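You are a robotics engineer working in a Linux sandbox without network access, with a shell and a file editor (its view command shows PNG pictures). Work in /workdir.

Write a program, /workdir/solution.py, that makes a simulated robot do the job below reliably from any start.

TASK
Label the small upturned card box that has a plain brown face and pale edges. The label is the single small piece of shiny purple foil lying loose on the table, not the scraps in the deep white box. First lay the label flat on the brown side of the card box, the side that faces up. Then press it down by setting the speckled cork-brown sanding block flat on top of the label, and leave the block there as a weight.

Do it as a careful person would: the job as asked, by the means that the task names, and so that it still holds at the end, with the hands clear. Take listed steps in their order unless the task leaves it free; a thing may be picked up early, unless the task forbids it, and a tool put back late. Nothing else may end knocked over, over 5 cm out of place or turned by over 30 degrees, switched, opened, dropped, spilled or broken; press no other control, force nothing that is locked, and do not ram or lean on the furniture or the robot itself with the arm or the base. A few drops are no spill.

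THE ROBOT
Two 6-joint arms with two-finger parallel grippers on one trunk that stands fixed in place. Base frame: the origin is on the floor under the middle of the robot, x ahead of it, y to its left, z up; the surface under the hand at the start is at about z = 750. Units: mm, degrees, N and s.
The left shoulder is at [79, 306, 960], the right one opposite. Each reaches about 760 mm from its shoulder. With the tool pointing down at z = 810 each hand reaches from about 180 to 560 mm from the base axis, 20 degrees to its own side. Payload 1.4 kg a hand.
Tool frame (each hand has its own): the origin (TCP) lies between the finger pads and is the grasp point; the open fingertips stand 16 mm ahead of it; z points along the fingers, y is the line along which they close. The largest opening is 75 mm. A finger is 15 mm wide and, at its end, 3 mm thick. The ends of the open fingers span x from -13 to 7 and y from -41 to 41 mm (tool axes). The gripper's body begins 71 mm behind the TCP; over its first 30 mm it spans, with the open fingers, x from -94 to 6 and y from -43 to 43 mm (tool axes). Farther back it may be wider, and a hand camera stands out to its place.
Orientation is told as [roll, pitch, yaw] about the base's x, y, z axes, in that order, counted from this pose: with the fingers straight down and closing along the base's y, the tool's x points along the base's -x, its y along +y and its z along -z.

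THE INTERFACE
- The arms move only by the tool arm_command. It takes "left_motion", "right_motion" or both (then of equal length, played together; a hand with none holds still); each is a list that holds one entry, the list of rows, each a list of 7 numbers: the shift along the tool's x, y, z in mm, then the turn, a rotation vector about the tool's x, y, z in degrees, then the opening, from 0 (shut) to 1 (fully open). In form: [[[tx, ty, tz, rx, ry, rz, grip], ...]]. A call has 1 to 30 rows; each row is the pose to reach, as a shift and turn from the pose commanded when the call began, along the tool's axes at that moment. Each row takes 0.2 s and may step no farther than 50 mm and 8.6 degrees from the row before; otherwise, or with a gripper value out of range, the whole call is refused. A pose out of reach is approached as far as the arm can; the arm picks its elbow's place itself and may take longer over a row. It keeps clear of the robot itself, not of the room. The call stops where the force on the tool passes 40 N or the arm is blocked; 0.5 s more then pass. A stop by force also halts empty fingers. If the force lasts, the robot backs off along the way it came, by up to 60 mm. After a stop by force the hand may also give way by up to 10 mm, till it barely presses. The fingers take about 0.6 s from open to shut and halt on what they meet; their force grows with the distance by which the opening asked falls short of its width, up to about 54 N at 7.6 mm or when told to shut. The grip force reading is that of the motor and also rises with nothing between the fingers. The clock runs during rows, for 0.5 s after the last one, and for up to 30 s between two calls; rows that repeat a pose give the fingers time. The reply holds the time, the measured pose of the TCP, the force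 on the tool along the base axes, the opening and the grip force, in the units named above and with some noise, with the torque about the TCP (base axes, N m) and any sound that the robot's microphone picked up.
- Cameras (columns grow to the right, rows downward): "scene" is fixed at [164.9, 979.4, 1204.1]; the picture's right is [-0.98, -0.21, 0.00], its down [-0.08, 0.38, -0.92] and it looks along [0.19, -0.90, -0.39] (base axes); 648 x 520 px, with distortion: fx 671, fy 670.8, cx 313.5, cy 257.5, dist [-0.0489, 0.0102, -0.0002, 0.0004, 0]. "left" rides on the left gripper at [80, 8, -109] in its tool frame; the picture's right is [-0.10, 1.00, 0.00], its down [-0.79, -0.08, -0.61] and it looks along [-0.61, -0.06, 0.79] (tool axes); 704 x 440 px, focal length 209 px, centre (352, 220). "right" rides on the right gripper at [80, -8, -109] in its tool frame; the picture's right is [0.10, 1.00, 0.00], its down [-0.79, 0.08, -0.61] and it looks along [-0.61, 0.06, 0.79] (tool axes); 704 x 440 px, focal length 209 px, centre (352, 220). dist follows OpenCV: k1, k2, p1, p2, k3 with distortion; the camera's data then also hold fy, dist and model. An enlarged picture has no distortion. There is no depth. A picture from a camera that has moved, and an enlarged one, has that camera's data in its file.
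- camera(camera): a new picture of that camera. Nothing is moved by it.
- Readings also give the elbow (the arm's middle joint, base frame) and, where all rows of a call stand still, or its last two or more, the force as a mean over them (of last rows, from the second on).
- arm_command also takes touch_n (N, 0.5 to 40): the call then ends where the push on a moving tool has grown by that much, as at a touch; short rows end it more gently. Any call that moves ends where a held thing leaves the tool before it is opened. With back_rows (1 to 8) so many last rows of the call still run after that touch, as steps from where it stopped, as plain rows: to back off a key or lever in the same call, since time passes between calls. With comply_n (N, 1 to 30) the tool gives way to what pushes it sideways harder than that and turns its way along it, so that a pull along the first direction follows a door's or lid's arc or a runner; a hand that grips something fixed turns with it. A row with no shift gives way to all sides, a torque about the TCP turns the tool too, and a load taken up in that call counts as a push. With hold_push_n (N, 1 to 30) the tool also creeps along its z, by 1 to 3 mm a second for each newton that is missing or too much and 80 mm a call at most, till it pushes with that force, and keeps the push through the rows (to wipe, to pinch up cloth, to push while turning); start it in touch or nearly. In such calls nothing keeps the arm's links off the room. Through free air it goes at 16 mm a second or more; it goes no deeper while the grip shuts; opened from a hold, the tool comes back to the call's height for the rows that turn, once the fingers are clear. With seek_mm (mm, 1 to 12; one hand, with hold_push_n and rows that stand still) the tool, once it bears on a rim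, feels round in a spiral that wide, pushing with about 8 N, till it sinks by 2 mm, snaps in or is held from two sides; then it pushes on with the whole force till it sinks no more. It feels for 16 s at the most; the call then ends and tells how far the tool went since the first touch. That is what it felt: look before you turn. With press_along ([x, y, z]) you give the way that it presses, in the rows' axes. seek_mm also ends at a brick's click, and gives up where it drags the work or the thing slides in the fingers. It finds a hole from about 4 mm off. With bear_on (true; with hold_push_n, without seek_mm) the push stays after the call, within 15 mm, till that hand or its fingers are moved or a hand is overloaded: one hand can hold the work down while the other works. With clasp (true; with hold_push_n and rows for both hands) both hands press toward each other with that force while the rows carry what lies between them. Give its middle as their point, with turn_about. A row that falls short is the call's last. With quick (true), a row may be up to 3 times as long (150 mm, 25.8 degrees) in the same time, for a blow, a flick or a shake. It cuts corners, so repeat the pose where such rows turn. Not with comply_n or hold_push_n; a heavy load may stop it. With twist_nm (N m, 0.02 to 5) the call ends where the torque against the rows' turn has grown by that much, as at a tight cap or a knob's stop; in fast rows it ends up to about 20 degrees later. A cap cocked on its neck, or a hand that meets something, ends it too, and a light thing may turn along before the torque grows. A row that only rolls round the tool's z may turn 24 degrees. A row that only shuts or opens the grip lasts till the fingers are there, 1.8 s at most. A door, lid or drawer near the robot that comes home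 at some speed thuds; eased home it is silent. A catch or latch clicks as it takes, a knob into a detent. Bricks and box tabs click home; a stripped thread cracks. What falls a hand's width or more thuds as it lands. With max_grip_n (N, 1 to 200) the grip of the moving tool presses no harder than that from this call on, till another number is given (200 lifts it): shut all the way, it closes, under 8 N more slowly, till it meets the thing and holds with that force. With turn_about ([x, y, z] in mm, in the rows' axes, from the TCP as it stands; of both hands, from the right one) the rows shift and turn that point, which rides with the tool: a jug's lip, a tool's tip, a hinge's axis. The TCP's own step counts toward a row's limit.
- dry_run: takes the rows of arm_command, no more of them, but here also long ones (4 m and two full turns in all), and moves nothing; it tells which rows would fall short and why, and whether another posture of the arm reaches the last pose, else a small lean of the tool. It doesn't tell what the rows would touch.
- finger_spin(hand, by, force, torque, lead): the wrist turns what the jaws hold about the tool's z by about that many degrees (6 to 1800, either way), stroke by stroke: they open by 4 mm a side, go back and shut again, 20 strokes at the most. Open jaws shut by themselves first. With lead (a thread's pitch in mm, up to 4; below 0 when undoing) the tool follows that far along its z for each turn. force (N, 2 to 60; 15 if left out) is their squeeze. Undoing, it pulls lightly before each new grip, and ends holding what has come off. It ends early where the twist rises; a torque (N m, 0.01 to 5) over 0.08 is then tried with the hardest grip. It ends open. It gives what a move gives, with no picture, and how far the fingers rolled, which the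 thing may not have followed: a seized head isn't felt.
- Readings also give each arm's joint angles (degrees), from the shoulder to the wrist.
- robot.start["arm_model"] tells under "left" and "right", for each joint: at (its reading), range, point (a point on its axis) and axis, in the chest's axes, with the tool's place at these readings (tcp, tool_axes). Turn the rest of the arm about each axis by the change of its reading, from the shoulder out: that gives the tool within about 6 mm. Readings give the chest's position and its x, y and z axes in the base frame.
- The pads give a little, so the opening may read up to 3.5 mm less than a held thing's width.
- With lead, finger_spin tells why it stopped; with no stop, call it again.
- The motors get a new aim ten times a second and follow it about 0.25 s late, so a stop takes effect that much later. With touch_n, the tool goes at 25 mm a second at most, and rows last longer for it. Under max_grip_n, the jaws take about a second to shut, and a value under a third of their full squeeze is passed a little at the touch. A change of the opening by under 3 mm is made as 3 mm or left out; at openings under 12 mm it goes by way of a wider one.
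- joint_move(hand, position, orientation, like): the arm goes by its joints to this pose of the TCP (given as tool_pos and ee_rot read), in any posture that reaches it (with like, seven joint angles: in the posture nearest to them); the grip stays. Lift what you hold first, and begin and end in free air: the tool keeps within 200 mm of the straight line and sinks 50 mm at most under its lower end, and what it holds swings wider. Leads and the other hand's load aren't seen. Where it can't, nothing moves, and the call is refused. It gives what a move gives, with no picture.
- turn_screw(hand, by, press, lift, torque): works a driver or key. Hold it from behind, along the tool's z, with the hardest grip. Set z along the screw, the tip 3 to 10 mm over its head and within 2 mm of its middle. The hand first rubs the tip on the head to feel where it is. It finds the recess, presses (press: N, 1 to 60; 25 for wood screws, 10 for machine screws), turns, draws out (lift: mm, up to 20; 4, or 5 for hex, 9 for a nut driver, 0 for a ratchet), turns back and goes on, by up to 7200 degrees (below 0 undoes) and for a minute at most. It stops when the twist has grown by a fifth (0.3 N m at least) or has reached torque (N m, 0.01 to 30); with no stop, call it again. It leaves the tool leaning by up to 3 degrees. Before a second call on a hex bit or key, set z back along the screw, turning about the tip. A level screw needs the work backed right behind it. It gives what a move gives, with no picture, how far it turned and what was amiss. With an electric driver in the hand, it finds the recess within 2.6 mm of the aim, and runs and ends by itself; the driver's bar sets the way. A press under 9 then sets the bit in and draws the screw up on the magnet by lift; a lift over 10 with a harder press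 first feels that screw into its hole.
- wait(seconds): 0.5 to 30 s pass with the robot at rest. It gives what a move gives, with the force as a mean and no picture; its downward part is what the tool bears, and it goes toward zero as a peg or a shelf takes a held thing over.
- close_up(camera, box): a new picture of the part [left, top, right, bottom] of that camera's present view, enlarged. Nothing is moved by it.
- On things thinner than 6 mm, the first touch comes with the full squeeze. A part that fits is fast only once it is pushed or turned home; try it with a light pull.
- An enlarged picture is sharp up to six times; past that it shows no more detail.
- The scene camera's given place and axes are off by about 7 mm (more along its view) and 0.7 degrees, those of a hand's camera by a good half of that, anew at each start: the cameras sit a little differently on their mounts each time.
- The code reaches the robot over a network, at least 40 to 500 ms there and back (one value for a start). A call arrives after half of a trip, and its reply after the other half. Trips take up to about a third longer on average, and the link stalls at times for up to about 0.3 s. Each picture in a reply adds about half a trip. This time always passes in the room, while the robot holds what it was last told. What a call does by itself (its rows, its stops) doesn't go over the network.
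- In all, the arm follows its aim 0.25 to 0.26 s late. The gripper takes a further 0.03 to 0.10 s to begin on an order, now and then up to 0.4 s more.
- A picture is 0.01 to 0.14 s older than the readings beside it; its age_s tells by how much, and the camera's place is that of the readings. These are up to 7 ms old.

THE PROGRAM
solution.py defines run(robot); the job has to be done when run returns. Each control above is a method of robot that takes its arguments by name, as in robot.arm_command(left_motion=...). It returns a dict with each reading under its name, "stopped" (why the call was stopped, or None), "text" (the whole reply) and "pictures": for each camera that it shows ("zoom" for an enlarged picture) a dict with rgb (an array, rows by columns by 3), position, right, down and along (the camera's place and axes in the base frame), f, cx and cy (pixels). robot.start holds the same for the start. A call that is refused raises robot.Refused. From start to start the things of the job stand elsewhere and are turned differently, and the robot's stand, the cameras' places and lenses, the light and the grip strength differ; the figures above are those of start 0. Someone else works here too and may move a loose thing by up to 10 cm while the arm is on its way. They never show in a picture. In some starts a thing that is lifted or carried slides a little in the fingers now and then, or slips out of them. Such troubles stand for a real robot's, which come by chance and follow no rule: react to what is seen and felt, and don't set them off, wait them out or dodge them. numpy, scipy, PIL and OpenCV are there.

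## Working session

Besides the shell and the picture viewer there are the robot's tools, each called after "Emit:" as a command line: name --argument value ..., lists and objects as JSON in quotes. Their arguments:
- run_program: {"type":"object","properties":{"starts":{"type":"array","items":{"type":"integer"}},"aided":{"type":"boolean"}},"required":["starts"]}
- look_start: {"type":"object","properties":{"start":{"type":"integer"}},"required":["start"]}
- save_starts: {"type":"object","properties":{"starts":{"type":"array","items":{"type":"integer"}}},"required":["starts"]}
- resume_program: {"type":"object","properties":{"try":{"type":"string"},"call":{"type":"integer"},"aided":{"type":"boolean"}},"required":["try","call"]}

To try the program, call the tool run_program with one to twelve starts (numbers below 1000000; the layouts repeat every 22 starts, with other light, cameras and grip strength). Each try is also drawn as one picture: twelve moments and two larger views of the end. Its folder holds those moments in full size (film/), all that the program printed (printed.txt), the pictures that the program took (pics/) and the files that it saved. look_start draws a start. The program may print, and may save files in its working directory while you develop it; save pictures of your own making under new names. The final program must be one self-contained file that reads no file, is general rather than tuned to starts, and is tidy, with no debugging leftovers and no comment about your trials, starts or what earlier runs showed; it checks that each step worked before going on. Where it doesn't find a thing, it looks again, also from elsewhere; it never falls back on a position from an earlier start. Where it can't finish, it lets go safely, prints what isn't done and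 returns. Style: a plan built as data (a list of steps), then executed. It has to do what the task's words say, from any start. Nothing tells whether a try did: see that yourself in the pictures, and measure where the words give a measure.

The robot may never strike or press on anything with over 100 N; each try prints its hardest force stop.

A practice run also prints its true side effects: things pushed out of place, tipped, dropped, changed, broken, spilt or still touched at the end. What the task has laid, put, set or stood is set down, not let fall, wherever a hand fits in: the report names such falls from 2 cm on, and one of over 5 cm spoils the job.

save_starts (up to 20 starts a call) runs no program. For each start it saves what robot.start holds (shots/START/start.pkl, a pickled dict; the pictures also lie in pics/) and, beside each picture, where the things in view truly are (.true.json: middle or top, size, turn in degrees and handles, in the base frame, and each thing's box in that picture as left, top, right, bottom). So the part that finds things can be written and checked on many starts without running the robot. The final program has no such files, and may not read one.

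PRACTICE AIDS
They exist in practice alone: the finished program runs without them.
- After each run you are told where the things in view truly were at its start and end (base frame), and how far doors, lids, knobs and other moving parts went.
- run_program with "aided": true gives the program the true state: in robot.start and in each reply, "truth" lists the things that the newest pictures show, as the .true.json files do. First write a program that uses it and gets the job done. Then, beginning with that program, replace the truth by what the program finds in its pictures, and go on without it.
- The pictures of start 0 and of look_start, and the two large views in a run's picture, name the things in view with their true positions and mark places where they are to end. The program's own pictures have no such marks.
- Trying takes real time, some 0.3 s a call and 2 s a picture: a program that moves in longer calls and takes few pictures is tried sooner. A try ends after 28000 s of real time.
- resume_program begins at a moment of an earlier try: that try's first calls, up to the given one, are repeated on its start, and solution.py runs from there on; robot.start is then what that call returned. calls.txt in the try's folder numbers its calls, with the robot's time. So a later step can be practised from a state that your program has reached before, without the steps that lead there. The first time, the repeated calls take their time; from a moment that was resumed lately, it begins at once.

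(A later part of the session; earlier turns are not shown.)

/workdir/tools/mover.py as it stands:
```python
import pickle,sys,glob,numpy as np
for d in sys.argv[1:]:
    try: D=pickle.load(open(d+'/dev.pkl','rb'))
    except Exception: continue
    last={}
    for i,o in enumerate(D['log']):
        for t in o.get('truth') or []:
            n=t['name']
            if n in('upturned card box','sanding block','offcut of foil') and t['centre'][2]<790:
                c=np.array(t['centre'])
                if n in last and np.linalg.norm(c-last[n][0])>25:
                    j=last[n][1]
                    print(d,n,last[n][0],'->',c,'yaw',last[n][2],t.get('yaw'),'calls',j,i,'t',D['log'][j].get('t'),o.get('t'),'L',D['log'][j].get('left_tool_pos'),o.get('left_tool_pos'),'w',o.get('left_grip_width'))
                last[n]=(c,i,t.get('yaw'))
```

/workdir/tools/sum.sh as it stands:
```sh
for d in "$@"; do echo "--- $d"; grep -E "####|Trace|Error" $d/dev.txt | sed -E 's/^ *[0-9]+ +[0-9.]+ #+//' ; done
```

View /workdir/view/a.png

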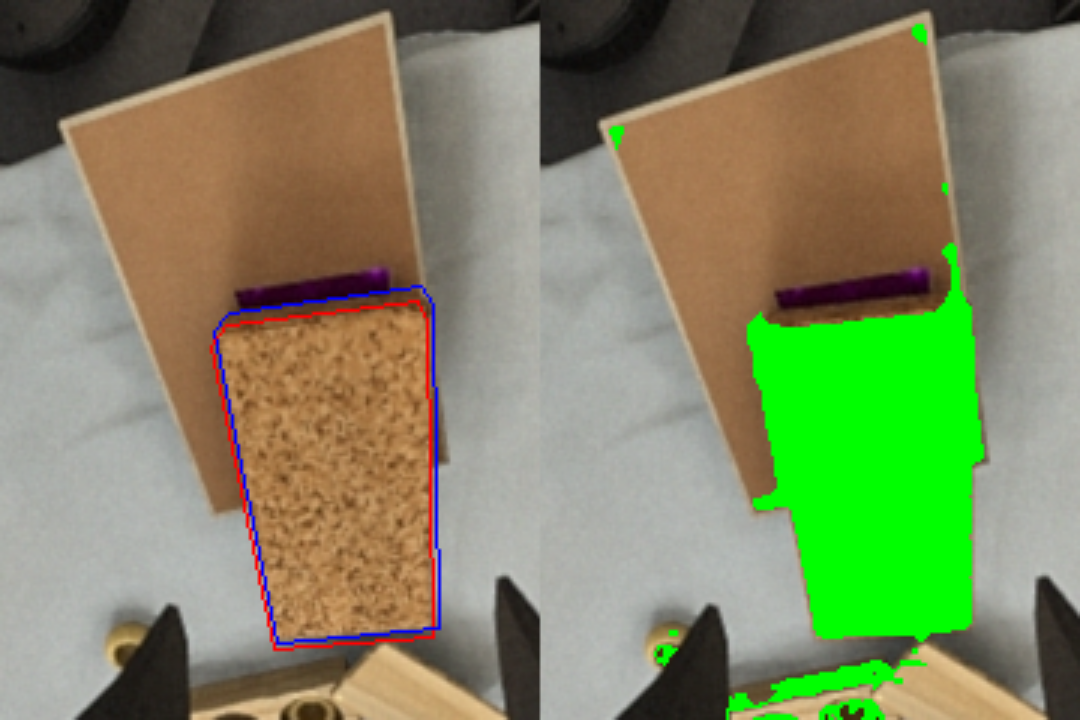

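Emit:
run_program --starts '[23,24,27,28,29]' --aided true

```text
start 23: the program ran to its end; ended at 355 s after 179 calls; force stops 0; side effects: none; picture: runs/024_start23/film.png
truly, at the start (base frame, mm): offcut of foil middle [325.0, -45.0, 754.0], its own corners [[283.0, -39.0, 761.0], [306.0, -81.0, 754.0], [367.0, -50.0, 756.0], [342.0, -9.0, 760.0]], 100% lying open; upturned card box middle [336.0, 166.0, 784.0], turned 174.0 degrees; sanding block middle [395.0, -168.0, 765.0], turned 115.0 degrees; wooden pot middle [440.0, -62.0, 758.0], turned -50.0 degrees; swivel lid middle [497.0, 93.0, 780.0], turned to 128.7 degrees (shut 0.0, open 135.0); wooden box middle [319.0, 380.0, 846.0], turned 159.0 degrees; swivel lid middle [323.0, 396.0, 851.0], turned to -0.0 degrees (shut 0.0, open 135.0); wooden pot middle [498.0, 28.0, 761.0], turned -80.0 degrees; wooden pot lid middle [557.0, -238.0, 782.0], turned -108.0 degrees; swivel lid middle [447.0, 406.0, 866.0], turned to -0.0 degrees (shut 0.0, open 135.0); wooden pot middle [555.0, -259.0, 779.0], turned -115.0 degrees; wooden box middle [500.0, 5.0, 763.0], turned -86.0 degrees; wooden box middle [447.0, 406.0, 849.0], turned -157.0 degrees; wooden box middle [360.0, 427.0, 823.0], turned -70.0 degrees; wooden pot lid middle [553.0, -292.0, 774.0], turned -87.0 degrees; wooden pot middle [586.0, -250.0, 783.0], turned 123.0 degrees
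truly, at the end (base frame, mm): upturned card box middle [336.0, 166.0, 784.0], turned 174.0 degrees; sanding block middle [330.0, 164.0, 834.0], turned 78.0 degrees; wooden box middle [319.0, 380.0, 846.0], turned 159.0 degrees; swivel lid middle [323.0, 396.0, 851.0], turned to -0.0 degrees (shut 0.0, open 135.0); free end of the tape middle [283.0, -428.0, 828.0], slid to 0.0 (shut 0.0, open 45.0); wooden box middle [257.0, 428.0, 809.0], turned 169.0 degrees; swivel lid middle [290.0, 471.0, 827.0], turned to -0.0 degrees (shut 0.0, open 135.0); swivel lid middle [311.0, 514.0, 881.0], turned to 0.0 degrees (shut 0.0, open 135.0); wooden box middle [259.0, 462.0, 809.0], turned 173.0 degrees; wooden box middle [311.0, 514.0, 864.0], turned -130.0 degrees; tape roll middle [367.0, -426.0, 808.0], turned to 0.0 degrees (shut 0.0, open 360.0); swivel lid middle [447.0, 406.0, 866.0], turned to -0.0 degrees (shut 0.0, open 135.0); wooden box middle [447.0, 406.0, 849.0], turned -157.0 degrees; swivel lid middle [425.0, 470.0, 865.0], turned to -0.0 degrees (shut 0.0, open 135.0); red tape dispenser middle [355.0, -426.0, 798.0], turned -89.0 degrees; wooden box middle [426.0, 465.0, 849.0], turned -158.0 degrees
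truly, parts that move: swivel lid turns from 0 (shut) to 135 (open) degrees: 128.7 at the start, 128.7 to 128.7 on the way, 128.7 at the end; swivel lid turns from 0 (shut) to 135 (open) degrees: -0 at the start, -0 to -0 on the way, -0 at the end; swivel lid turns from 0 (shut) to 135 (open) degrees: -0 at the start, -0 to -0 on the way, -0 at the end; swivel lid turns from 0 (shut) to 135 (open) degrees: 0 at the start, 0 to 0 on the way, 0 at the end; swivel lid turns from 0 (shut) to 135 (open) degrees: -0 at the start, -0 to -0 on the way, -0 at the end; tape roll turns from 0 (shut) to 360 (open) degrees: 0 at the start, 0 to 0 on the way, 0 at the end; free end of the tape slides from 0 (shut) to 45 (open) mm: 0 at the start, 0 to 0 on the way, 0 at the end; swivel lid turns from 0 (shut) to 135 (open) degrees: 128.7 at the start, 128.7 to 128.7 on the way, 128.7 at the end
pick up the label: the fingertips slid over the label
bring the block within reach: the check afterwards failed
pick up the block: the left arm was stopped: stopped in row 7 (left hand): the held thing left the tool; the commanded pose is now the measured one
recover: the sanding block is not in the hand
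Done: the label lies on the box, under the sanding block.

start 24: the program ran to its end; ended at 182 s after 97 calls; force stops 0; side effects: none; picture: runs/024_start24/film.png
truly, at the start (base frame, mm): offcut of foil middle [375.0, 155.0, 754.0], its own corners [[333.0, 161.0, 761.0], [356.0, 119.0, 754.0], [417.0, 150.0, 756.0], [392.0, 191.0, 760.0]], 100% lying open; upturned card box middle [433.0, 331.0, 784.0], turned 101.0 degrees; sanding block middle [450.0, -41.0, 765.0], turned -135.0 degrees; free end of the tape middle [333.0, -228.0, 828.0], slid to 0.0 (shut 0.0, open 45.0); tape roll middle [417.0, -226.0, 808.0], turned to 0.0 degrees (shut 0.0, open 360.0); red tape dispenser middle [405.0, -226.0, 798.0], turned -89.0 degrees; wooden pot middle [490.0, 138.0, 758.0], turned -50.0 degrees; swivel lid middle [548.0, 293.0, 780.0], turned to 128.7 degrees (shut 0.0, open 135.0); small patterned box middle [382.0, -297.0, 758.0], turned -92.0 degrees; wooden pot middle [548.0, 228.0, 761.0], turned -80.0 degrees; wooden box middle [550.0, 205.0, 763.0], turned -86.0 degrees; wooden pot lid middle [607.0, -38.0, 782.0], turned -108.0 degrees; wooden pot middle [605.0, -59.0, 779.0], turned -115.0 degrees; wooden pot middle [599.0, -34.0, 762.0], turned 8.0 degrees; wooden pot middle [599.0, -69.0, 762.0], turned -61.0 degrees; wooden box middle [369.0, 580.0, 846.0], turned 159.0 degrees
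truly, at the end (base frame, mm): upturned card box middle [433.0, 331.0, 784.0], turned 101.0 degrees; sanding block middle [442.0, 328.0, 834.0], turned -164.0 degrees; free end of the tape middle [333.0, -228.0, 828.0], slid to 0.0 (shut 0.0, open 45.0); red gift box lid middle [386.0, -416.0, 783.0], turned -93.0 degrees; tape roll middle [417.0, -226.0, 808.0], turned to 0.0 degrees (shut 0.0, open 360.0); small patterned box middle [382.0, -297.0, 758.0], turned -92.0 degrees; red tape dispenser middle [405.0, -226.0, 798.0], turned -89.0 degrees; ball of spoilt foil middle [549.0, -306.0, 910.0], turned 98.0 degrees; wooden box middle [369.0, 580.0, 846.0], turned 159.0 degrees; offcut of foil middle [561.0, -366.0, 933.0], its own corners [[522.0, -327.0, 920.0], [549.0, -421.0, 932.0], [602.0, -405.0, 946.0], [576.0, -313.0, 927.0]], 100% lying open; swivel lid middle [373.0, 596.0, 851.0], turned to -0.0 degrees (shut 0.0, open 135.0); wooden box middle [307.0, 628.0, 809.0], turned 169.0 degrees; ball of spoilt foil middle [598.0, -293.0, 910.0], turned 51.0 degrees; swivel lid middle [308.0, 646.0, 809.0], turned to 0.0 degrees (shut 0.0, open 135.0); swivel lid middle [548.0, 293.0, 780.0], turned to 128.7 degrees (shut 0.0, open 135.0); wooden box middle [410.0, 627.0, 823.0], turned -70.0 degrees
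truly, parts that move: free end of the tape slides from 0 (shut) to 45 (open) mm: 0 at the start, 0 to 0 on the way, 0 at the end; tape roll turns from 0 (shut) to 360 (open) degrees: 0 at the start, 0 to 0 on the way, 0 at the end; swivel lid turns from 0 (shut) to 135 (open) degrees: 128.7 at the start, -0 to 128.7 on the way, 128.7 at the end; swivel lid turns from 0 (shut) to 135 (open) degrees: 128.7 at the start, 128.7 to 128.7 on the way, 128.7 at the end; swivel lid turns from 0 (shut) to 135 (open) degrees: -0 at the start, -0 to -0 on the way, -0 at the end; swivel lid turns from 0 (shut) to 135 (open) degrees: -0 at the start, -0 to -0 on the way, -0 at the end; swivel lid turns from 0 (shut) to 135 (open) degrees: 0 at the start, 0 to 0 on the way, 0 at the end; swivel lid turns from 0 (shut) to 135 (open) degrees: 0 at the start, 0 to 0 on the way, 0 at the end
Done: the label lies on the box, under the sanding block.

start 27: the program ran to its end; ended at 134 s after 68 calls; force stops 0; side effects: none; picture: runs/024_start27/film.png
truly, at the start (base frame, mm): offcut of foil middle [275.0, 5.0, 754.0], its own corners [[233.0, 11.0, 761.0], [256.0, -31.0, 754.0], [317.0, 0.0, 756.0], [292.0, 41.0, 760.0]], 100% lying open; upturned card box middle [261.0, 242.0, 784.0], turned -111.0 degrees; sanding block middle [366.0, -82.0, 765.0], turned 2.0 degrees; wooden pot middle [390.0, -12.0, 758.0], turned -50.0 degrees; wooden pot lid middle [507.0, -188.0, 782.0], turned -108.0 degrees; wooden box middle [450.0, 55.0, 763.0], turned -86.0 degrees; wooden pot middle [448.0, 78.0, 761.0], turned -80.0 degrees; wooden pot middle [536.0, -200.0, 783.0], turned 123.0 degrees; swivel lid middle [447.0, 143.0, 780.0], turned to 128.7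 degrees (shut 0.0, open 135.0); wooden pot middle [535.0, -186.0, 762.0], turned 165.0 degrees; wooden pot lid middle [534.0, -227.0, 774.0], turned -86.0 degrees; wooden pot middle [502.0, -277.0, 780.0], turned -95.0 degrees; wooden pot lid middle [571.0, -190.0, 783.0], turned -85.0 degrees; wooden pot middle [568.0, -211.0, 779.0], turned -90.0 degrees; wooden pot lid middle [533.0, -264.0, 776.0], turned -90.0 degrees; tape roll middle [317.0, -376.0, 808.0], turned to 0.0 degrees (shut 0.0, open 360.0)
truly, at the end (base frame, mm): upturned card box middle [261.0, 242.0, 784.0], turned -111.0 degrees; sanding block middle [264.0, 244.0, 834.0], turned -21.0 degrees; wooden box middle [269.0, 430.0, 846.0], turned 159.0 degrees; swivel lid middle [273.0, 446.0, 851.0], turned to -0.0 degrees (shut 0.0, open 135.0); free end of the tape middle [233.0, -378.0, 828.0], slid to 0.0 (shut 0.0, open 45.0); tape roll middle [317.0, -376.0, 808.0], turned to 0.0 degrees (shut 0.0, open 360.0); swivel lid middle [397.0, 456.0, 866.0], turned to -0.0 degrees (shut 0.0, open 135.0); wooden box middle [310.0, 477.0, 823.0], turned -70.0 degrees; swivel lid middle [206.0, 462.0, 810.0], turned to -0.0 degrees (shut 0.0, open 135.0); wooden box middle [397.0, 456.0, 849.0], turned -157.0 degrees; red tape dispenser middle [305.0, -376.0, 798.0], turned -89.0 degrees; wooden box middle [207.0, 478.0, 809.0], turned 169.0 degrees; swivel lid middle [240.0, 521.0, 827.0], turned to -0.0 degrees (shut 0.0, open 135.0); wooden box middle [256.0, 523.0, 827.0], turned -82.0 degrees; swivel lid middle [375.0, 520.0, 865.0], turned to -0.0 degrees (shut 0.0, open 135.0); swivel lid middle [261.0, 564.0, 881.0], turned to 0.0 degrees (shut 0.0, open 135.0)
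truly, parts that move: swivel lid turns from 0 (shut) to 135 (open) degrees: 128.7 at the start, 128.7 to 128.7 on the way, 128.7 at the end; tape roll turns from 0 (shut) to 360 (open) degrees: 0 at the start, 0 to 0 on the way, 0 at the end; swivel lid turns from 0 (shut) to 135 (open) degrees: 128.7 at the start, 128.7 to 128.7 on the way, 128.7 at the end; swivel lid turns from 0 (shut) to 135 (open) degrees: -0 at the start, -0 to -0 on the way, -0 at the end; free end of the tape slides from 0 (shut) to 45 (open) mm: 0 at the start, 0 to 0 on the way, 0 at the end; swivel lid turns from 0 (shut) to 135 (open) degrees: -0 at the start, -0 to -0 on the way, -0 at the end; swivel lid turns from 0 (shut) to 135 (open) degrees: -0 at the start, -0 to -0 on the way, -0 at the end; swivel lid turns from 0 (shut) to 135 (open) degrees: 0 at the start, 0 to 0 on the way, 0 at the end
Done: the label lies on the box, under the sanding block.

start 28: the program ran to its end; ended at 171 s after 92 calls; force stops 0; side effects: none; picture: runs/024_start28/film.png
truly, at the start (base frame, mm): offcut of foil middle [375.0, 55.0, 754.0], its own corners [[333.0, 61.0, 761.0], [356.0, 19.0, 754.0], [417.0, 50.0, 756.0], [392.0, 91.0, 760.0]], 100% lying open; upturned card box middle [331.0, 193.0, 784.0], turned -100.0 degrees; sanding block middle [356.0, -131.0, 765.0], turned -11.0 degrees; swivel lid middle [547.0, 193.0, 780.0], turned to 128.7 degrees (shut 0.0, open 135.0); free end of the tape middle [333.0, -328.0, 828.0], slid to 0.0 (shut 0.0, open 45.0); wooden pot middle [490.0, 38.0, 758.0], turned -50.0 degrees; wooden pot middle [548.0, 128.0, 761.0], turned -80.0 degrees; wooden box middle [550.0, 105.0, 763.0], turned -86.0 degrees; tape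 roll middle [417.0, -326.0, 808.0], turned to 0.0 degrees (shut 0.0, open 360.0); red tape dispenser middle [405.0, -326.0, 798.0], turned -89.0 degrees; wooden box middle [369.0, 480.0, 846.0], turned 159.0 degrees; swivel lid middle [373.0, 496.0, 851.0], turned to -0.0 degrees (shut 0.0, open 135.0); small patterned box middle [382.0, -397.0, 758.0], turned -92.0 degrees; swivel lid middle [497.0, 506.0, 866.0], turned to -0.0 degrees (shut 0.0, open 135.0); wooden pot middle [636.0, -150.0, 783.0], turned 123.0 degrees; wooden box middle [497.0, 506.0, 849.0], turned -157.0 degrees
truly, at the end (base frame, mm): upturned card box middle [331.0, 193.0, 784.0], turned -100.0 degrees; sanding block middle [335.0, 191.0, 834.0], turned -20.0 degrees; free end of the tape middle [333.0, -328.0, 828.0], slid to 0.0 (shut 0.0, open 45.0); tape roll middle [417.0, -326.0, 808.0], turned to 0.0 degrees (shut 0.0, open 360.0); red tape dispenser middle [405.0, -326.0, 798.0], turned -89.0 degrees; small patterned box middle [382.0, -397.0, 758.0], turned -92.0 degrees; red gift box lid middle [386.0, -516.0, 783.0], turned -93.0 degrees; wooden box middle [497.0, 506.0, 849.0], turned -157.0 degrees; offcut of foil middle [561.0, -466.0, 933.0], its own corners [[522.0, -427.0, 920.0], [549.0, -521.0, 932.0], [602.0, -505.0, 946.0], [576.0, -413.0, 927.0]], 100% lying open; ball of spoilt foil middle [547.0, -495.0, 911.0], turned -74.0 degrees; ball of spoilt foil middle [566.0, -543.0, 910.0], turned 67.0 degrees; swivel lid middle [547.0, 193.0, 780.0], turned to 128.7 degrees (shut 0.0, open 135.0); swivel lid middle [588.0, 482.0, 833.0], turned to 0.0 degrees (shut 0.0, open 135.0); ribbon reel middle [583.0, -418.0, 774.0], turned -90.0 degrees; offcut of foil middle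 [603.0, -535.0, 932.0], its own corners [[553.0, -519.0, 933.0], [569.0, -571.0, 938.0], [653.0, -549.0, 938.0], [637.0, -498.0, 932.0]], 100% lying open; swivel lid middle [589.0, 533.0, 833.0], turned to -0.0 degrees (shut 0.0, open 135.0)
truly, parts that move: swivel lid turns from 0 (shut) to 135 (open) degrees: 128.7 at the start, 128.7 to 128.7 on the way, 128.7 at the end; free end of the tape slides from 0 (shut) to 45 (open) mm: 0 at the start, 0 to 0 on the way, 0 at the end; tape roll turns from 0 (shut) to 360 (open) degrees: 0 at the start, 0 to 0 on the way, 0 at the end; swivel lid turns from 0 (shut) to 135 (open) degrees: -0 at the start, -0 to -0 on the way, -0 at the end; swivel lid turns from 0 (shut) to 135 (open) degrees: -0 at the start, -0 to -0 on the way, -0 at the end; swivel lid turns from 0 (shut) to 135 (open) degrees: 128.7 at the start, 128.7 to 128.7 on the way, 128.7 at the end; swivel lid turns from 0 (shut) to 135 (open) degrees: 0 at the start, 0 to 0 on the way, 0 at the end; swivel lid turns from 0 (shut) to 135 (open) degrees: -0 at the start, -0 to -0 on the way, -0 at the end
Done: the label lies on the box, under the sanding block.

start 29: the program ran to its end; ended at 217 s after 126 calls; force stops 0; side effects: none; picture: runs/024_start29/film.png
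truly, at the start (base frame, mm): offcut of foil middle [325.0, 205.0, 754.0], its own corners [[283.0, 211.0, 761.0], [306.0, 169.0, 754.0], [367.0, 200.0, 756.0], [342.0, 241.0, 760.0]], 100% lying open; upturned card box middle [301.0, 296.0, 784.0], turned -75.0 degrees; sanding block middle [433.0, 61.0, 765.0], turned -20.0 degrees; free end of the tape middle [283.0, -178.0, 828.0], slid to 0.0 (shut 0.0, open 45.0); tape roll middle [367.0, -176.0, 808.0], turned to 0.0 degrees (shut 0.0, open 360.0); red tape dispenser middle [355.0, -176.0, 798.0], turned -89.0 degrees; wooden box middle [319.0, 630.0, 846.0], turned 159.0 degrees; swivel lid middle [323.0, 646.0, 851.0], turned to -0.0 degrees (shut 0.0, open 135.0); swivel lid middle [498.0, 343.0, 780.0], turned to 128.7 degrees (shut 0.0, open 135.0); swivel lid middle [256.0, 662.0, 810.0], turned to -0.0 degrees (shut 0.0, open 135.0); small patterned box middle [332.0, -247.0, 758.0], turned -92.0 degrees; wooden box middle [257.0, 678.0, 809.0], turned 169.0 degrees; wooden pot middle [440.0, 188.0, 758.0], turned -50.0 degrees; wooden box middle [360.0, 677.0, 823.0], turned -70.0 degrees; wooden pot middle [498.0, 278.0, 761.0], turned -80.0 degrees; wooden pot lid middle [553.0, -42.0, 774.0], turned -87.0 degrees
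truly, at the end (base frame, mm): upturned card box middle [301.0, 297.0, 784.0], turned -75.0 degrees; sanding block middle [305.0, 294.0, 834.0], turned 4.0 degrees; red gift box lid middle [336.0, -366.0, 783.0], turned -93.0 degrees; free end of the tape middle [283.0, -178.0, 828.0], slid to 0.0 (shut 0.0, open 45.0); red gift box middle [336.0, -366.0, 770.0], turned -93.0 degrees; ball of spoilt foil middle [497.0, -345.0, 911.0], turned -74.0 degrees; small patterned box middle [332.0, -247.0, 758.0], turned -92.0 degrees; offcut of foil middle [511.0, -316.0, 933.0], its own corners [[472.0, -277.0, 920.0], [499.0, -371.0, 932.0], [552.0, -355.0, 946.0], [526.0, -263.0, 927.0]], 100% lying open; tape roll middle [367.0, -176.0, 808.0], turned to 0.0 degrees (shut 0.0, open 360.0); ball of spoilt foil middle [499.0, -256.0, 910.0], turned 98.0 degrees; ball of spoilt foil middle [520.0, -303.0, 911.0], turned -168.0 degrees; ball of spoilt foil middle [516.0, -393.0, 910.0], turned 67.0 degrees; red tape dispenser middle [355.0, -176.0, 798.0], turned -89.0 degrees; ball of spoilt foil middle [549.0, -352.0, 910.0], turned -27.0 degrees; offcut of foil middle [553.0, -385.0, 932.0], its own corners [[503.0, -369.0, 933.0], [519.0, -421.0, 938.0], [603.0, -399.0, 938.0], [587.0, -348.0, 932.0]], 100% lying open; ball of spoilt foil middle [548.0, -243.0, 910.0], turned 51.0 degrees
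truly, parts that move: free end of the tape slides from 0 (shut) to 45 (open) mm: 0 at the start, 0 to 0 on the way, 0 at the end; tape roll turns from 0 (shut) to 360 (open) degrees: 0 at the start, 0 to 0 on the way, 0 at the end; swivel lid turns from 0 (shut) to 135 (open) degrees: -0 at the start, -0 to -0 on the way, -0 at the end; swivel lid turns from 0 (shut) to 135 (open) degrees: 128.7 at the start, 128.7 to 128.7 on the way, 128.7 at the end; swivel lid turns from 0 (shut) to 135 (open) degrees: -0 at the start, -0 to -0 on the way, -0 at the end; swivel lid turns from 0 (shut) to 135 (open) degrees: -0 at the start, -0 to -0 on the way, -0 at the end; swivel lid turns from 0 (shut) to 135 (open) degrees: 0 at the start, 0 to 0 on the way, 0 at the end; swivel lid turns from 0 (shut) to 135 (open) degrees: -0 at the start, -0 to 128.7 on the way, 128.7 at the end
Done: the label lies on the box, under the sanding block.
```

```bash
cd /workdir && sh tools/sum.sh runs/024_* | grep -vE "^ (lay|smoo|set) |withdrawn sand" | cut -c1-200; python3 tools/mover.py runs/02[1-4]* | grep -v "offcut" | cut -c1-220
```

```text
--- runs/024_start23
!!!!! pick up the label Setback('the fingertips slid over the label') foil[335, -38, 753] L65/65 W48/48 y27 z[0, 9, 7, 13] o1.00
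 pick foil[337, -36, 865] L51/48 W48/38 y28 z[0, 6, 11, 8] o0.78 
   withdrawn foil[340, 156, 823] L57/55 W49/39 y81 z[0, 2, 10, 5] o0.85
   withdrawn foil[346, 152, 824] L61/52 W49/40 y79 z[1, 4, 0, 1] o0.83
   withdrawn foil[332, 150, 823] L63/51 W49/42 y83 z[6, 8, 6, 0] o0.89
   withdrawn foil[332, 159, 824] L62/51 W48/43 y80 z[3, 12, 5, 0] o0.89
   withdrawn foil[331, 160, 823] L62/52 W48/43 y81 z[3, 12, 5, 0] o0.93
!!!!! pick up the block Setback('the left arm was stopped: stopped in row 7 (left hand): the held thing left the tool; the commanded pose is now the measured one') foil[331, 160, 823] L62/52 W48/43 y8
 pick foil[331, 160, 823] L62/52 W48/43 y81 z[3, 12, 5, 0] o0.93 
 END t354 foil[330, 159, 819] L66/60 W49/49 y81 z[0, 0, 0, 0] o0.98 card[336.0, 166.0, 784.0] y174.0 ft[750.0, 819.0] sand[330.0, 164.0, 834.0] y78.0 ft[819.0, 849.0]
--- runs/024_start24
 pick foil[379, 157, 865] L36/47 W46/37 y31 z[4, 0, 3, 10] o0.67 
   withdrawn foil[438, 328, 823] L59/61 W47/40 y13 z[11, 0, 14, 16] o0.96
 pick foil[438, 328, 823] L59/61 W47/40 y13 z[11, 0, 14, 16] o0.96 
 END t182 foil[439, 328, 819] L66/63 W49/49 y11 z[0, 0, 0, 0] o1.00 card[433.0, 331.0, 784.0] y101.0 ft[750.0, 819.0] sand[442.0, 328.0, 834.0] y-164.0 ft[819.0, 849.0]
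--- runs/024_start27
 pick foil[272, 2, 865] L48/48 W45/38 y30 z[7, 0, 11, 10] o0.76 
   withdrawn foil[265, 236, 824] L63/60 W45/36 y-23 z[0, 7, 13, 10] o0.97
 pick foil[265, 236, 824] L63/60 W45/36 y-23 z[0, 7, 13, 10] o0.97 
 END t134 foil[269, 233, 819] L67/67 W49/49 y-23 z[0, 0, 0, 0] o1.00 card[261.0, 242.0, 784.0] y-111.0 ft[750.0, 819.0] sand[264.0, 244.0, 834.0] y-21.0 ft[819.0, 849.0]
--- runs/024_start28
 pick foil[374, 58, 864] L49/46 W49/30 y35 z[0, 4, 15, 16] o0.76 
   withdrawn foil[345, 186, 823] L49/47 W49/30 y-4 z[1, 0, 14, 12] o0.74
   withdrawn foil[339, 184, 822] L55/53 W49/46 y-18 z[4, 0, 13, 13] o0.89
   withdrawn foil[333, 195, 823] L59/50 W50/48 y-22 z[9, 7, 2, 0] o0.92
 pick foil[333, 195, 823] L59/50 W50/48 y-22 z[9, 7, 2, 0] o0.92 
 END t171 foil[331, 195, 819] L69/61 W49/50 y-22 z[0, 0, 0, 0] o1.00 card[331.0, 193.0, 784.0] y-100.0 ft[750.0, 819.0] sand[335.0, 191.0, 834.0] y-20.0 ft[819.0, 849.0]
--- runs/024_start29
 pick foil[324, 207, 865] L49/47 W48/36 y29 z[0, 4, 10, 7] o0.73 
   withdrawn foil[303, 293, 823] L49/50 W48/39 y23 z[0, 1, 9, 5] o0.77
   withdrawn foil[308, 291, 822] L50/51 W48/44 y21 z[0, 0, 6, 7] o0.83
   withdrawn foil[300, 294, 822] L57/50 W48/46 y17 z[2, 2, 8, 0] o0.84
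   withdrawn foil[312, 296, 822] L57/51 W48/46 y18 z[1, 1, 6, 0] o0.86
   withdrawn foil[302, 297, 822] L57/50 W49/46 y6 z[2, 2, 6, 0] o0.92
 pick foil[302, 297, 822] L57/50 W49/46 y6 z[2, 2, 6, 0] o0.92 
 END t217 foil[301, 295, 819] L66/49 W49/49 y1 z[0, 0, 0, 0] o0.93 card[301.0, 297.0, 784.0] y-75.0 ft[750.0, 819.0] sand[305.0, 294.0, 834.0] y4.0 ft[819.0, 849.0]
runs/021_start34 sanding block [399. -87. 781.] -> [256. -86. 785.] yaw 88.0 -8.0 calls 38 43 t 74.4 87.9 L [258.4, 341.1, 990.4] [258.3, 341.1, 990.4] w 74.5
runs/024_start23 sanding block [ 390. -170.  784.] -> [333. -35. 783.] yaw 115.0 -179.0 calls 95 100 t 191.8 204.6 L [257.4, 338.4, 991.8] [257.2, 338.3, 991.7] w 74.8
runs/024_start24 sanding block [448. -41. 780.] -> [375.  78. 780.] yaw -135.0 -173.0 calls 41 46 t 88.4 99.0 L [258.4, 341.1, 989.5] [258.1, 341.1, 989.6] w 75.0
```

```bash
cd /workdir; ls; cat tools/build.sh; wc -l src/*; cat src/d_job.py
```

```text
__pycache__
pics
runs
shots
solution.py
src
src_v1
start0
tools
view
#!/bin/sh
cd /workdir
cat src/a_head.py src/b_arm.py src/c_vision.py src/d_job.py > solution.py
[ "$1" = dev ] && cat tools/dev.py $2 >> solution.py
python3 -m py_compile solution.py && wc -l solution.py
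  124 src/a_head.py
  274 src/b_arm.py
  319 src/c_vision.py
  418 src/d_job.py
 1135 total
# ---------------------------------------------------------------- handling

def pinch_label(job, arm, hand):
    """Press both fingertips on the foil and draw them together, so that they hold it by a low ridge."""
    taken_up = max(0.0, 0.9 * LABEL.length - job.sheet.length)  # by a ridge that is there already
    spread = np.clip(28.0 - taken_up + 6.0 * job.missed_pinches, 16.0, 46.0)
    arm.grip(spread)
    arm.bear_down(hand)
    arm.calibration.learn_height(arm.linkage.pose(arm.joints)[0][2], hand.z)
    arm.grip(*np.linspace(spread, 0.0, 7)[1:])
    job.label_smoothed = False
    job.missed_pinches = job.missed_pinches + 1 if arm.width < 0.4 else 0
    if job.missed_pinches:
        raise Setback("the fingertips slid over the label")


def spread_label(arm, hand):
    """Press the ridge down and part the fingertips on it, so that they draw the foil flat again."""
    arm.bear_down(hand)
    arm.let_go(6.0, 12.0)
    arm.bear_down(hand)
    arm.grip(18.0, 24.0, 30.0, 36.0)


def clasp_block(job, arm, hand):
    arm.move(above(hand), hand.yaw, arm.CREEP)
    if arm.position[2] > hand.z + 6:
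        raise Setback("the fingers met something beside the sanding block")
    arm.grip(BLOCK.width + 6, BLOCK.width, BLOCK.width - 12)


def release_block(arm, hand):
    """Let go at the first light touch: a push on the block would squeeze the foil out from under it."""
    arm.touch_lightly(hand)
    arm.let_go(OPEN)


Grasp = namedtuple("Grasp", "hold hover half_width take release measure")

GRASPS = {
    LABEL: Grasp(Hold((0.0, 0.0), 90.0, 1.0), 20.0, 52.0, pinch_label, spread_label, label_hold),
    BLOCK: Grasp(Hold((4.0, 0.0), 0.0, 10.0), 34.0, 74.0, clasp_block, release_block, block_hold),
}
Way = namedtuple("Way", "cost yaw pitch")

PITCHES = np.arange(0.0, 25.0, 3.0)
EASY_PITCH = 12.0
HAND_MIDDLE, HAND_LENGTH = 37.0, 105.0  # the hand at the height of the box, ahead of tips that are on the table
PARKING = {"left": (260.0, 340.0, 975.0), "right": (260.0, -330.0, 975.0)}
VANTAGE_POINTS = {"left": [(330.0, 230.0), (310.0, 420.0), (300.0, 60.0), (410.0, 300.0), (230.0, 250.0)],
                  "right": [(320.0, -80.0), (330.0, -240.0), (230.0, -120.0)]}
VANTAGE_Z = 950.0
FLAT = 0.86  # openness from which the label needs no more smoothing


class Job:
    """The two arms, what is known of the three things, and the moves that the steps are made of."""

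    def __init__(self, robot):
        self.left, self.right = Arm(robot, "left"), Arm(robot, "right")
        self.places = {}
        self.origins = []  # places from which things were taken
        self.views = []
        self.parked = set()
        self.sheet = None  # the label as it was last seen lying
        self.label_smoothed, self.missed_pinches = False, 0
        for arm in (self.right, self.left):
            self.note(View(arm, robot.start["pictures"][arm.side]))

    # looking

    def note(self, view):
        """Take in what a picture shows; tell the places of the things in it that are not held."""
        arm, seen, known = view.arm, {}, self.places.get
        if arm.load is not None:
            self.check_load(view)
            view.hide(arm.load, held_place(arm.place, arm.hold))
        held = (self.left.load, self.right.load)
        stacked = BLOCK not in held and known(BOX) and find_block_on(view, known(BOX), known(BLOCK))
        if stacked:
            view.hide(BLOCK, stacked)
        seen[BOX] = find_solid(view, BOX, known(BOX))
        if BLOCK not in held:
            seen[BLOCK] = stacked or find_solid(view, BLOCK, known(BLOCK))
        sheet = LABEL not in held and find_label(view, seen[BOX] or known(BOX), known(LABEL))
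        if sheet:
            seen[LABEL], self.sheet = sheet.place, sheet
        seen = {thing: place for thing, place in seen.items() if place}
        self.places.update(seen)
        self.views = [*self.views[-3:], view]
        return seen

    def check_load(self, view):
        arm, thing = view.arm, view.arm.load
        hold = GRASPS[thing].measure(view)
        if hold is None:
            self.places[thing] = held_place(arm.place, arm.hold)._replace(z=TABLE_Z)  # the first place to look
            arm.let_go(OPEN)
            raise Setback(f"the {thing.name} is not in the hand")
        arm.hold = hold

    def look(self, arm):
        return self.note(arm.look())

    def use(self, arm):
        """Get the other hand out of the way."""
        self.park(self.right if arm is self.left else self.left)
        self.parked.discard(arm)
        return arm

    def park(self, arm):
        if arm not in self.parked:
            x, y, z = PARKING[arm.side]
            arm.travel([*arm.position[:2], z], arm.yaw)
            arm.travel([x, y, z], 0.0, upright=True)
            self.parked.add(arm)

    def locate(self, thing):
        """The thing's last known place; if there is none, both hands search the table."""
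        for arm in (self.left, self.right):
            for xy in VANTAGE_POINTS[arm.side]:
                if thing in self.places:
                    break
                self.use(arm).travel([*xy, VANTAGE_Z], arm.heading(np.array(xy)), upright=True)
                self.look(arm)
        if thing not in self.places:
            raise Setback(f"the {thing.name} is nowhere to be seen")
        return self.places[thing]

    def viewpoints(self, arm, thing, yaw):
        """Where to hold the hand to see a thing, best first. A block in the hand hides what is right below it."""
        place = self.locate(thing)
        offsets = [(25.0, -110.0), (25.0, 110.0), (110.0, 0.0)] if arm.load is BLOCK else [(25.0, 0.0), (70.0, 0.0)]
        yaws = [arm.heading(place.xy)] if yaw is None else [yaw, arm.heading(place.xy)]
        z = max(TRAVEL_Z, place.z + thing.height + 70)
        points = [moved(Place(place.xy, yaw, z), offset) for yaw in yaws for offset in offsets]
        return [point for point in points if arm.reaches(above(point), point.yaw)] or points

    def inspect(self, arm, thing, yaw=None):
        """Measure a thing's place from near by. If it is not there, search for it and try again."""
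        for _ in range(3):
            place = self.locate(thing)
            for point in self.viewpoints(arm, thing, yaw)[:2]:
                self.use(arm).travel(above(point), point.yaw, upright=True)
                seen = self.look(arm).get(thing)
                if seen:
                    break
            if seen is None:
                del self.places[thing]
            elif distance(seen.xy, place.xy) < 45:
                return seen
        raise Setback(f"the {thing.name} is not where it seemed to be")

    # reaching

    def way_to(self, arm, thing, place, hold, pitches=PITCHES):
        """The yaw and pitch that suit the hand best for a thing at a place, or None if it cannot get there."""
        grasp, heading, box, ways = GRASPS[thing], arm.heading(place.xy), self.places.get(BOX), []
        first = hand_place(place, hold, heading).yaw
        for yaw in (first, first + 180):
            hand = hand_place(place, hold, yaw)
            body = rectangle(moved(hand, (HAND_MIDDLE, 0.0)), HAND_LENGTH, 2 * grasp.half_width)
            if box and place.z < BOX_TOP and gap(body[:, :2], rectangle(box, BOX.length, BOX.width)[:, :2]) < 0:
                continue
            for pitch in pitches:
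                if all(arm.reaches(above(hand, height), yaw, pitch) for height in (grasp.hover, -10.0)):
                    ways.append(Way(pitch + abs(wrap(yaw - heading + 15)) / 100, yaw, pitch))
                    break
        return min(ways, default=None)

    def way_to_pick(self, arm, thing):
        return self.way_to(arm, thing, self.places[thing], GRASPS[thing].hold)

    def way_to_put(self, arm, place):
        way = self.way_to(arm, arm.load, place, arm.hold, [arm.pitch])
        if way is None:
            raise Setback(f"the {arm.side} hand cannot bring the {arm.load.name} to {np.round(place.xy)}")
        return way

    def hover_over(self, arm, thing):
        """Bring the open hand to rest just over a thing, by sight; tell where the thing lies."""
        grasp, place = GRASPS[thing], self.inspect(arm, thing)
        way = self.way_to_pick(arm, thing)
        if way is None:
            raise Setback(f"the {arm.side} hand cannot get at the {thing.name}")
        hand = hand_place(place, grasp.hold, way.yaw)
        arm.pitch = way.pitch
        arm.travel(above(hand, grasp.hover), hand.yaw)
        for _ in range(4):
            arm.settle(above(hand, grasp.hover), hand.yaw, arm.CARRY)
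            seen = self.look(arm).get(thing)
            if seen is None or distance(seen.xy, place.xy) > 25 or abs(wrap(seen.yaw - place.yaw, 180)) > 20:
                raise Setback(f"the {thing.name} has gone from under the hand")
            hand = hand_place(seen, grasp.hold, hand.yaw)
            if distance(hand.xy, arm.position[:2]) < 4.5 and abs(wrap(hand.yaw - arm.yaw)) < 4:
                return seen
        raise Setback(f"the hand does not come to rest over the {thing.name}")

    def pick(self, arm, thing):
        """Take a thing from where it lies, lift it and see that it is held."""
        grasp, place = GRASPS[thing], self.hover_over(arm, thing)
        grasp.take(self, arm, hand_place(place, grasp.hold, arm.yaw))
        arm.load, arm.hold = thing, grasp.hold._replace(below=arm.position[2] - place.z)
        self.origins.append(self.places.pop(thing))
        arm.move(above(arm.place, 20.0), pace=arm.CREEP)
        arm.rise()
        self.look(arm)

    def put(self, arm, place, yaw):
        """Lower the held thing until it rests at a place, let go and lift the hand away."""
        thing, hand, before = arm.load, hand_place(place, arm.hold, yaw), dict(self.places)
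        if distance(arm.position[:2], hand.xy) > 60:
            arm.travel(above(hand), hand.yaw)
        arm.settle(above(hand, 22.0), hand.yaw)
        for other, seen in self.look(arm).items():
            if other is BOX and place.z == BOX_TOP and distance(seen.xy, before[BOX].xy) > 12:
                raise Setback("the card box has been moved")
        GRASPS[thing].release(arm, hand_place(place, arm.hold, yaw))
        self.places[thing] = place
        self.withdraw(arm, thing)

    def stroke_label(self, arm, edge, *openings):
        """Press the fingertips on the label, slide it to the middle of the box and part them to these openings."""
        label = self.hover_over(arm, LABEL)
        hand = moved(hand_place(label, GRASPS[LABEL].hold, arm.yaw), (edge, 0.0))
        arm.grip(14.0)
        arm.bear_down(hand)
        arm.bear_down(hand._replace(xy=hand.xy + self.places[BOX].xy - label.xy), press=7.0)
        if openings:
            arm.grip(*openings)
        self.places[LABEL] = label._replace(xy=self.places[BOX].xy)
        self.withdraw(arm, LABEL)
        self.inspect(arm, LABEL, hand.yaw)

    def withdraw(self, arm, thing):
        arm.move(above(arm.place, thing.height + 8), pace=arm.CREEP)
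        arm.rise()
        arm.grip(OPEN)

    def free_place(self, arm, reachers):
        """A place for the held thing on bare cloth, well on the table, that these arms reach."""
        thing, cell = arm.load, 5.0
        grid = table_grid(cell)
        bare = np.any([view.sample(view.cloth & ~view.hidden, grid, TABLE_Z) > 0.5 for view in self.views], axis=0)
        room = cell * cv2.distanceTransform(grown(shrunk(grown(bare, 1), 2), 1).astype(np.uint8), cv2.DIST_L2, 5)
        known = np.array([place.xy for place in (*self.origins, *self.places.values())])
        on_table = (grid[..., 0] > known[:, 0].min()) & (grid[..., 1] > known[:, 1].min()) \
            & (grid[..., 1] < known[:, 1].max() + 1)
        far = np.max([np.linalg.norm(grid - other.linkage.foot, axis=-1) for other in reachers], axis=0)
        merit = np.where(on_table & (room > thing.length / 2 + 10),
                         np.minimum(room, 90.0) - 0.5 * np.maximum(far - 440, 0), -np.inf)
        for _ in range(12):
            index = np.unravel_index(merit.argmax(), merit.shape)
            if merit[index] == -np.inf:
                break
            yaw = np.mean([other.heading(grid[index]) for other in reachers])
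            place = Place(grid[index], yaw + arm.hold.turn, TABLE_Z)
            if self.way_to(arm, thing, place, arm.hold, [arm.pitch]) and all(
                    self.way_to(other, thing, place, GRASPS[thing].hold, [0.0, EASY_PITCH])
                    for other in reachers if other is not arm):
                return place
            merit[np.linalg.norm(grid - grid[index], axis=-1) < 20] = -np.inf
        raise Setback(f"there is no free place on the table for the {thing.name}")

    def put_aside(self, arm, reachers):
        """Set what a hand holds on the table."""
        if arm.load is not None:
            self.use(arm).rise()
            self.look(arm)
            place = self.free_place(arm, reachers)
            self.put(arm, place, self.way_to_put(arm, place).yaw)

    def regain(self, arm):
        """After a setback: lift the hand and see what it still holds."""
        if arm.load is not None:
            self.check_load(arm.look())
        arm.rise()
        if arm.load is None and arm.opening < OPEN:
            arm.grip(OPEN)

    # what has been achieved

    def is_on_box(self, thing):
        return BOX in self.places and thing in self.places and self.places[thing].z == BOX_TOP

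    def box_is_free(self):
        return BOX in self.places and not self.is_on_box(BLOCK)

    def is_at_hand(self, thing):
        """Whether both hands are free and the left one is well placed to take the thing."""
        if thing not in self.places or self.left.load or self.right.load:
            return False
        left, right = (self.way_to_pick(arm, thing) for arm in (self.left, self.right))
        return bool(left) and left.pitch <= max(EASY_PITCH, right.pitch if right else np.inf)

    def label_is_laid(self):
        return self.is_on_box(LABEL) and self.label_smoothed and lies_on(self.places[BOX], self.places[LABEL].xy, 26.0)

    def block_is_set(self):
        """Whether the block stands well within the box's rim and covers the label."""
        if not (self.label_is_laid() and self.is_on_box(BLOCK)):
            return False
        box, block, label = (self.places[thing] for thing in (BOX, BLOCK, LABEL))
        return lies_on(box, block.xy, 20.0) and bool((np.abs(offset_in(block, label.xy)) < [20.0, 12.0]).all())


# ---------------------------------------------------------------- the steps

def find_box(job):
    job.inspect(job.left, BOX)


def free_box(job):
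    """A block that has come to stand amiss on the box is lifted off again."""
    if job.is_on_box(BLOCK):
        job.pick(job.left, BLOCK)


def bring_near(job, thing):
    """If a thing lies too far off for the left hand, the right one sets it down between the two."""
    job.put_aside(job.left, [job.left])
    if job.right.load is None:
        job.locate(thing)
        if job.is_at_hand(thing):
            return
        job.pick(job.right, thing)
    job.put_aside(job.right, [job.left, job.right])
    job.inspect(job.right, thing)


def pick_up(job, thing):
    job.pick(job.left, thing)


def lay_label(job):
    arm = job.left
    yaw = job.way_to_put(arm, job.locate(BOX)._replace(z=BOX_TOP)).yaw
    box = job.inspect(arm, BOX, yaw)
    job.put(arm, box._replace(z=BOX_TOP), yaw)
    job.inspect(arm, LABEL, yaw)


def smooth_label(job):
    """Draw out what is left of the ridge at either edge of the label, and leave it in the middle of the box."""
    job.put_aside(job.left, [job.left])
    for edge in (13.0, -13.0, 13.0, -13.0):
        if job.sheet.openness < FLAT:
            job.stroke_label(job.left, edge, 20.0, 26.0, 32.0, 38.0)
    if distance(job.places[LABEL].xy, job.places[BOX].xy) > 14:
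        job.stroke_label(job.left, 0.0)
    job.label_smoothed = True


def weigh_down(job):
    arm = job.left
    yaw = job.way_to_put(arm, job.places[LABEL]).yaw
    label = job.inspect(arm, LABEL, yaw)
    if not job.label_is_laid():
        raise Setback("the label no longer lies in the middle of the box")
    job.put(arm, label, yaw)
    job.inspect(arm, BLOCK, yaw)


def clear_hands(job):
    job.park(job.left)
    job.park(job.right)


Step = namedtuple("Step", "name action arguments achieved")

PLAN = [
    Step("find the card box", find_box, (), lambda job: BOX in job.places),
    Step("have its brown face free", free_box, (), Job.box_is_free),
    Step("bring the label within reach", bring_near, (LABEL,),
         lambda job: job.box_is_free() and job.is_at_hand(LABEL)),
    Step("pick up the label", pick_up, (LABEL,), lambda job: job.left.load is LABEL),
    Step("lay the label on the box", lay_label, (), lambda job: job.box_is_free() and job.is_on_box(LABEL)),
    Step("smooth the label out", smooth_label, (), lambda job: job.box_is_free() and job.label_is_laid()),
    Step("bring the block within reach", bring_near, (BLOCK,),
         lambda job: job.box_is_free() and job.label_is_laid() and job.is_at_hand(BLOCK)),
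    Step("pick up the block", pick_up, (BLOCK,), lambda job: job.label_is_laid() and job.left.load is BLOCK),
    Step("set the block on the label", weigh_down, (), Job.block_is_set),
    Step("take the hands clear", clear_hands, (), lambda job: job.block_is_set() and len(job.parked) == 2),
]
MOST_SETBACKS = 9


def succeeds(robot, name, action, *arguments):
    try:
        action(*arguments)
        return True
    except (Setback, robot.Refused) as trouble:
        print(f"{name}: {trouble}")
        return False


def carry_out(step, job):
    step.action(job, *step.arguments)
    if not step.achieved(job):
        raise Setback("the check afterwards failed")


def run(robot):
    job, index, setbacks = Job(robot), 0, 0
    arms = (job.left, job.right)
    while index < len(PLAN) and setbacks <= MOST_SETBACKS:
        if not succeeds(robot, PLAN[index].name, carry_out, PLAN[index], job):
            setbacks += 1
            for arm in arms:
                succeeds(robot, "recover", job.regain, arm)
        index = max((i + 1 for i, step in enumerate(PLAN) if step.achieved(job)), default=0)
    if index == len(PLAN):
        print("Done: the label lies on the box, under the sanding block.")
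        return
    for arm in arms:
        succeeds(robot, "put down what is held", job.put_aside, arm, [arm])
        succeeds(robot, "take the hand clear", job.park, arm)
    print("Not done:", "; ".join(step.name for step in PLAN[index:]))
```

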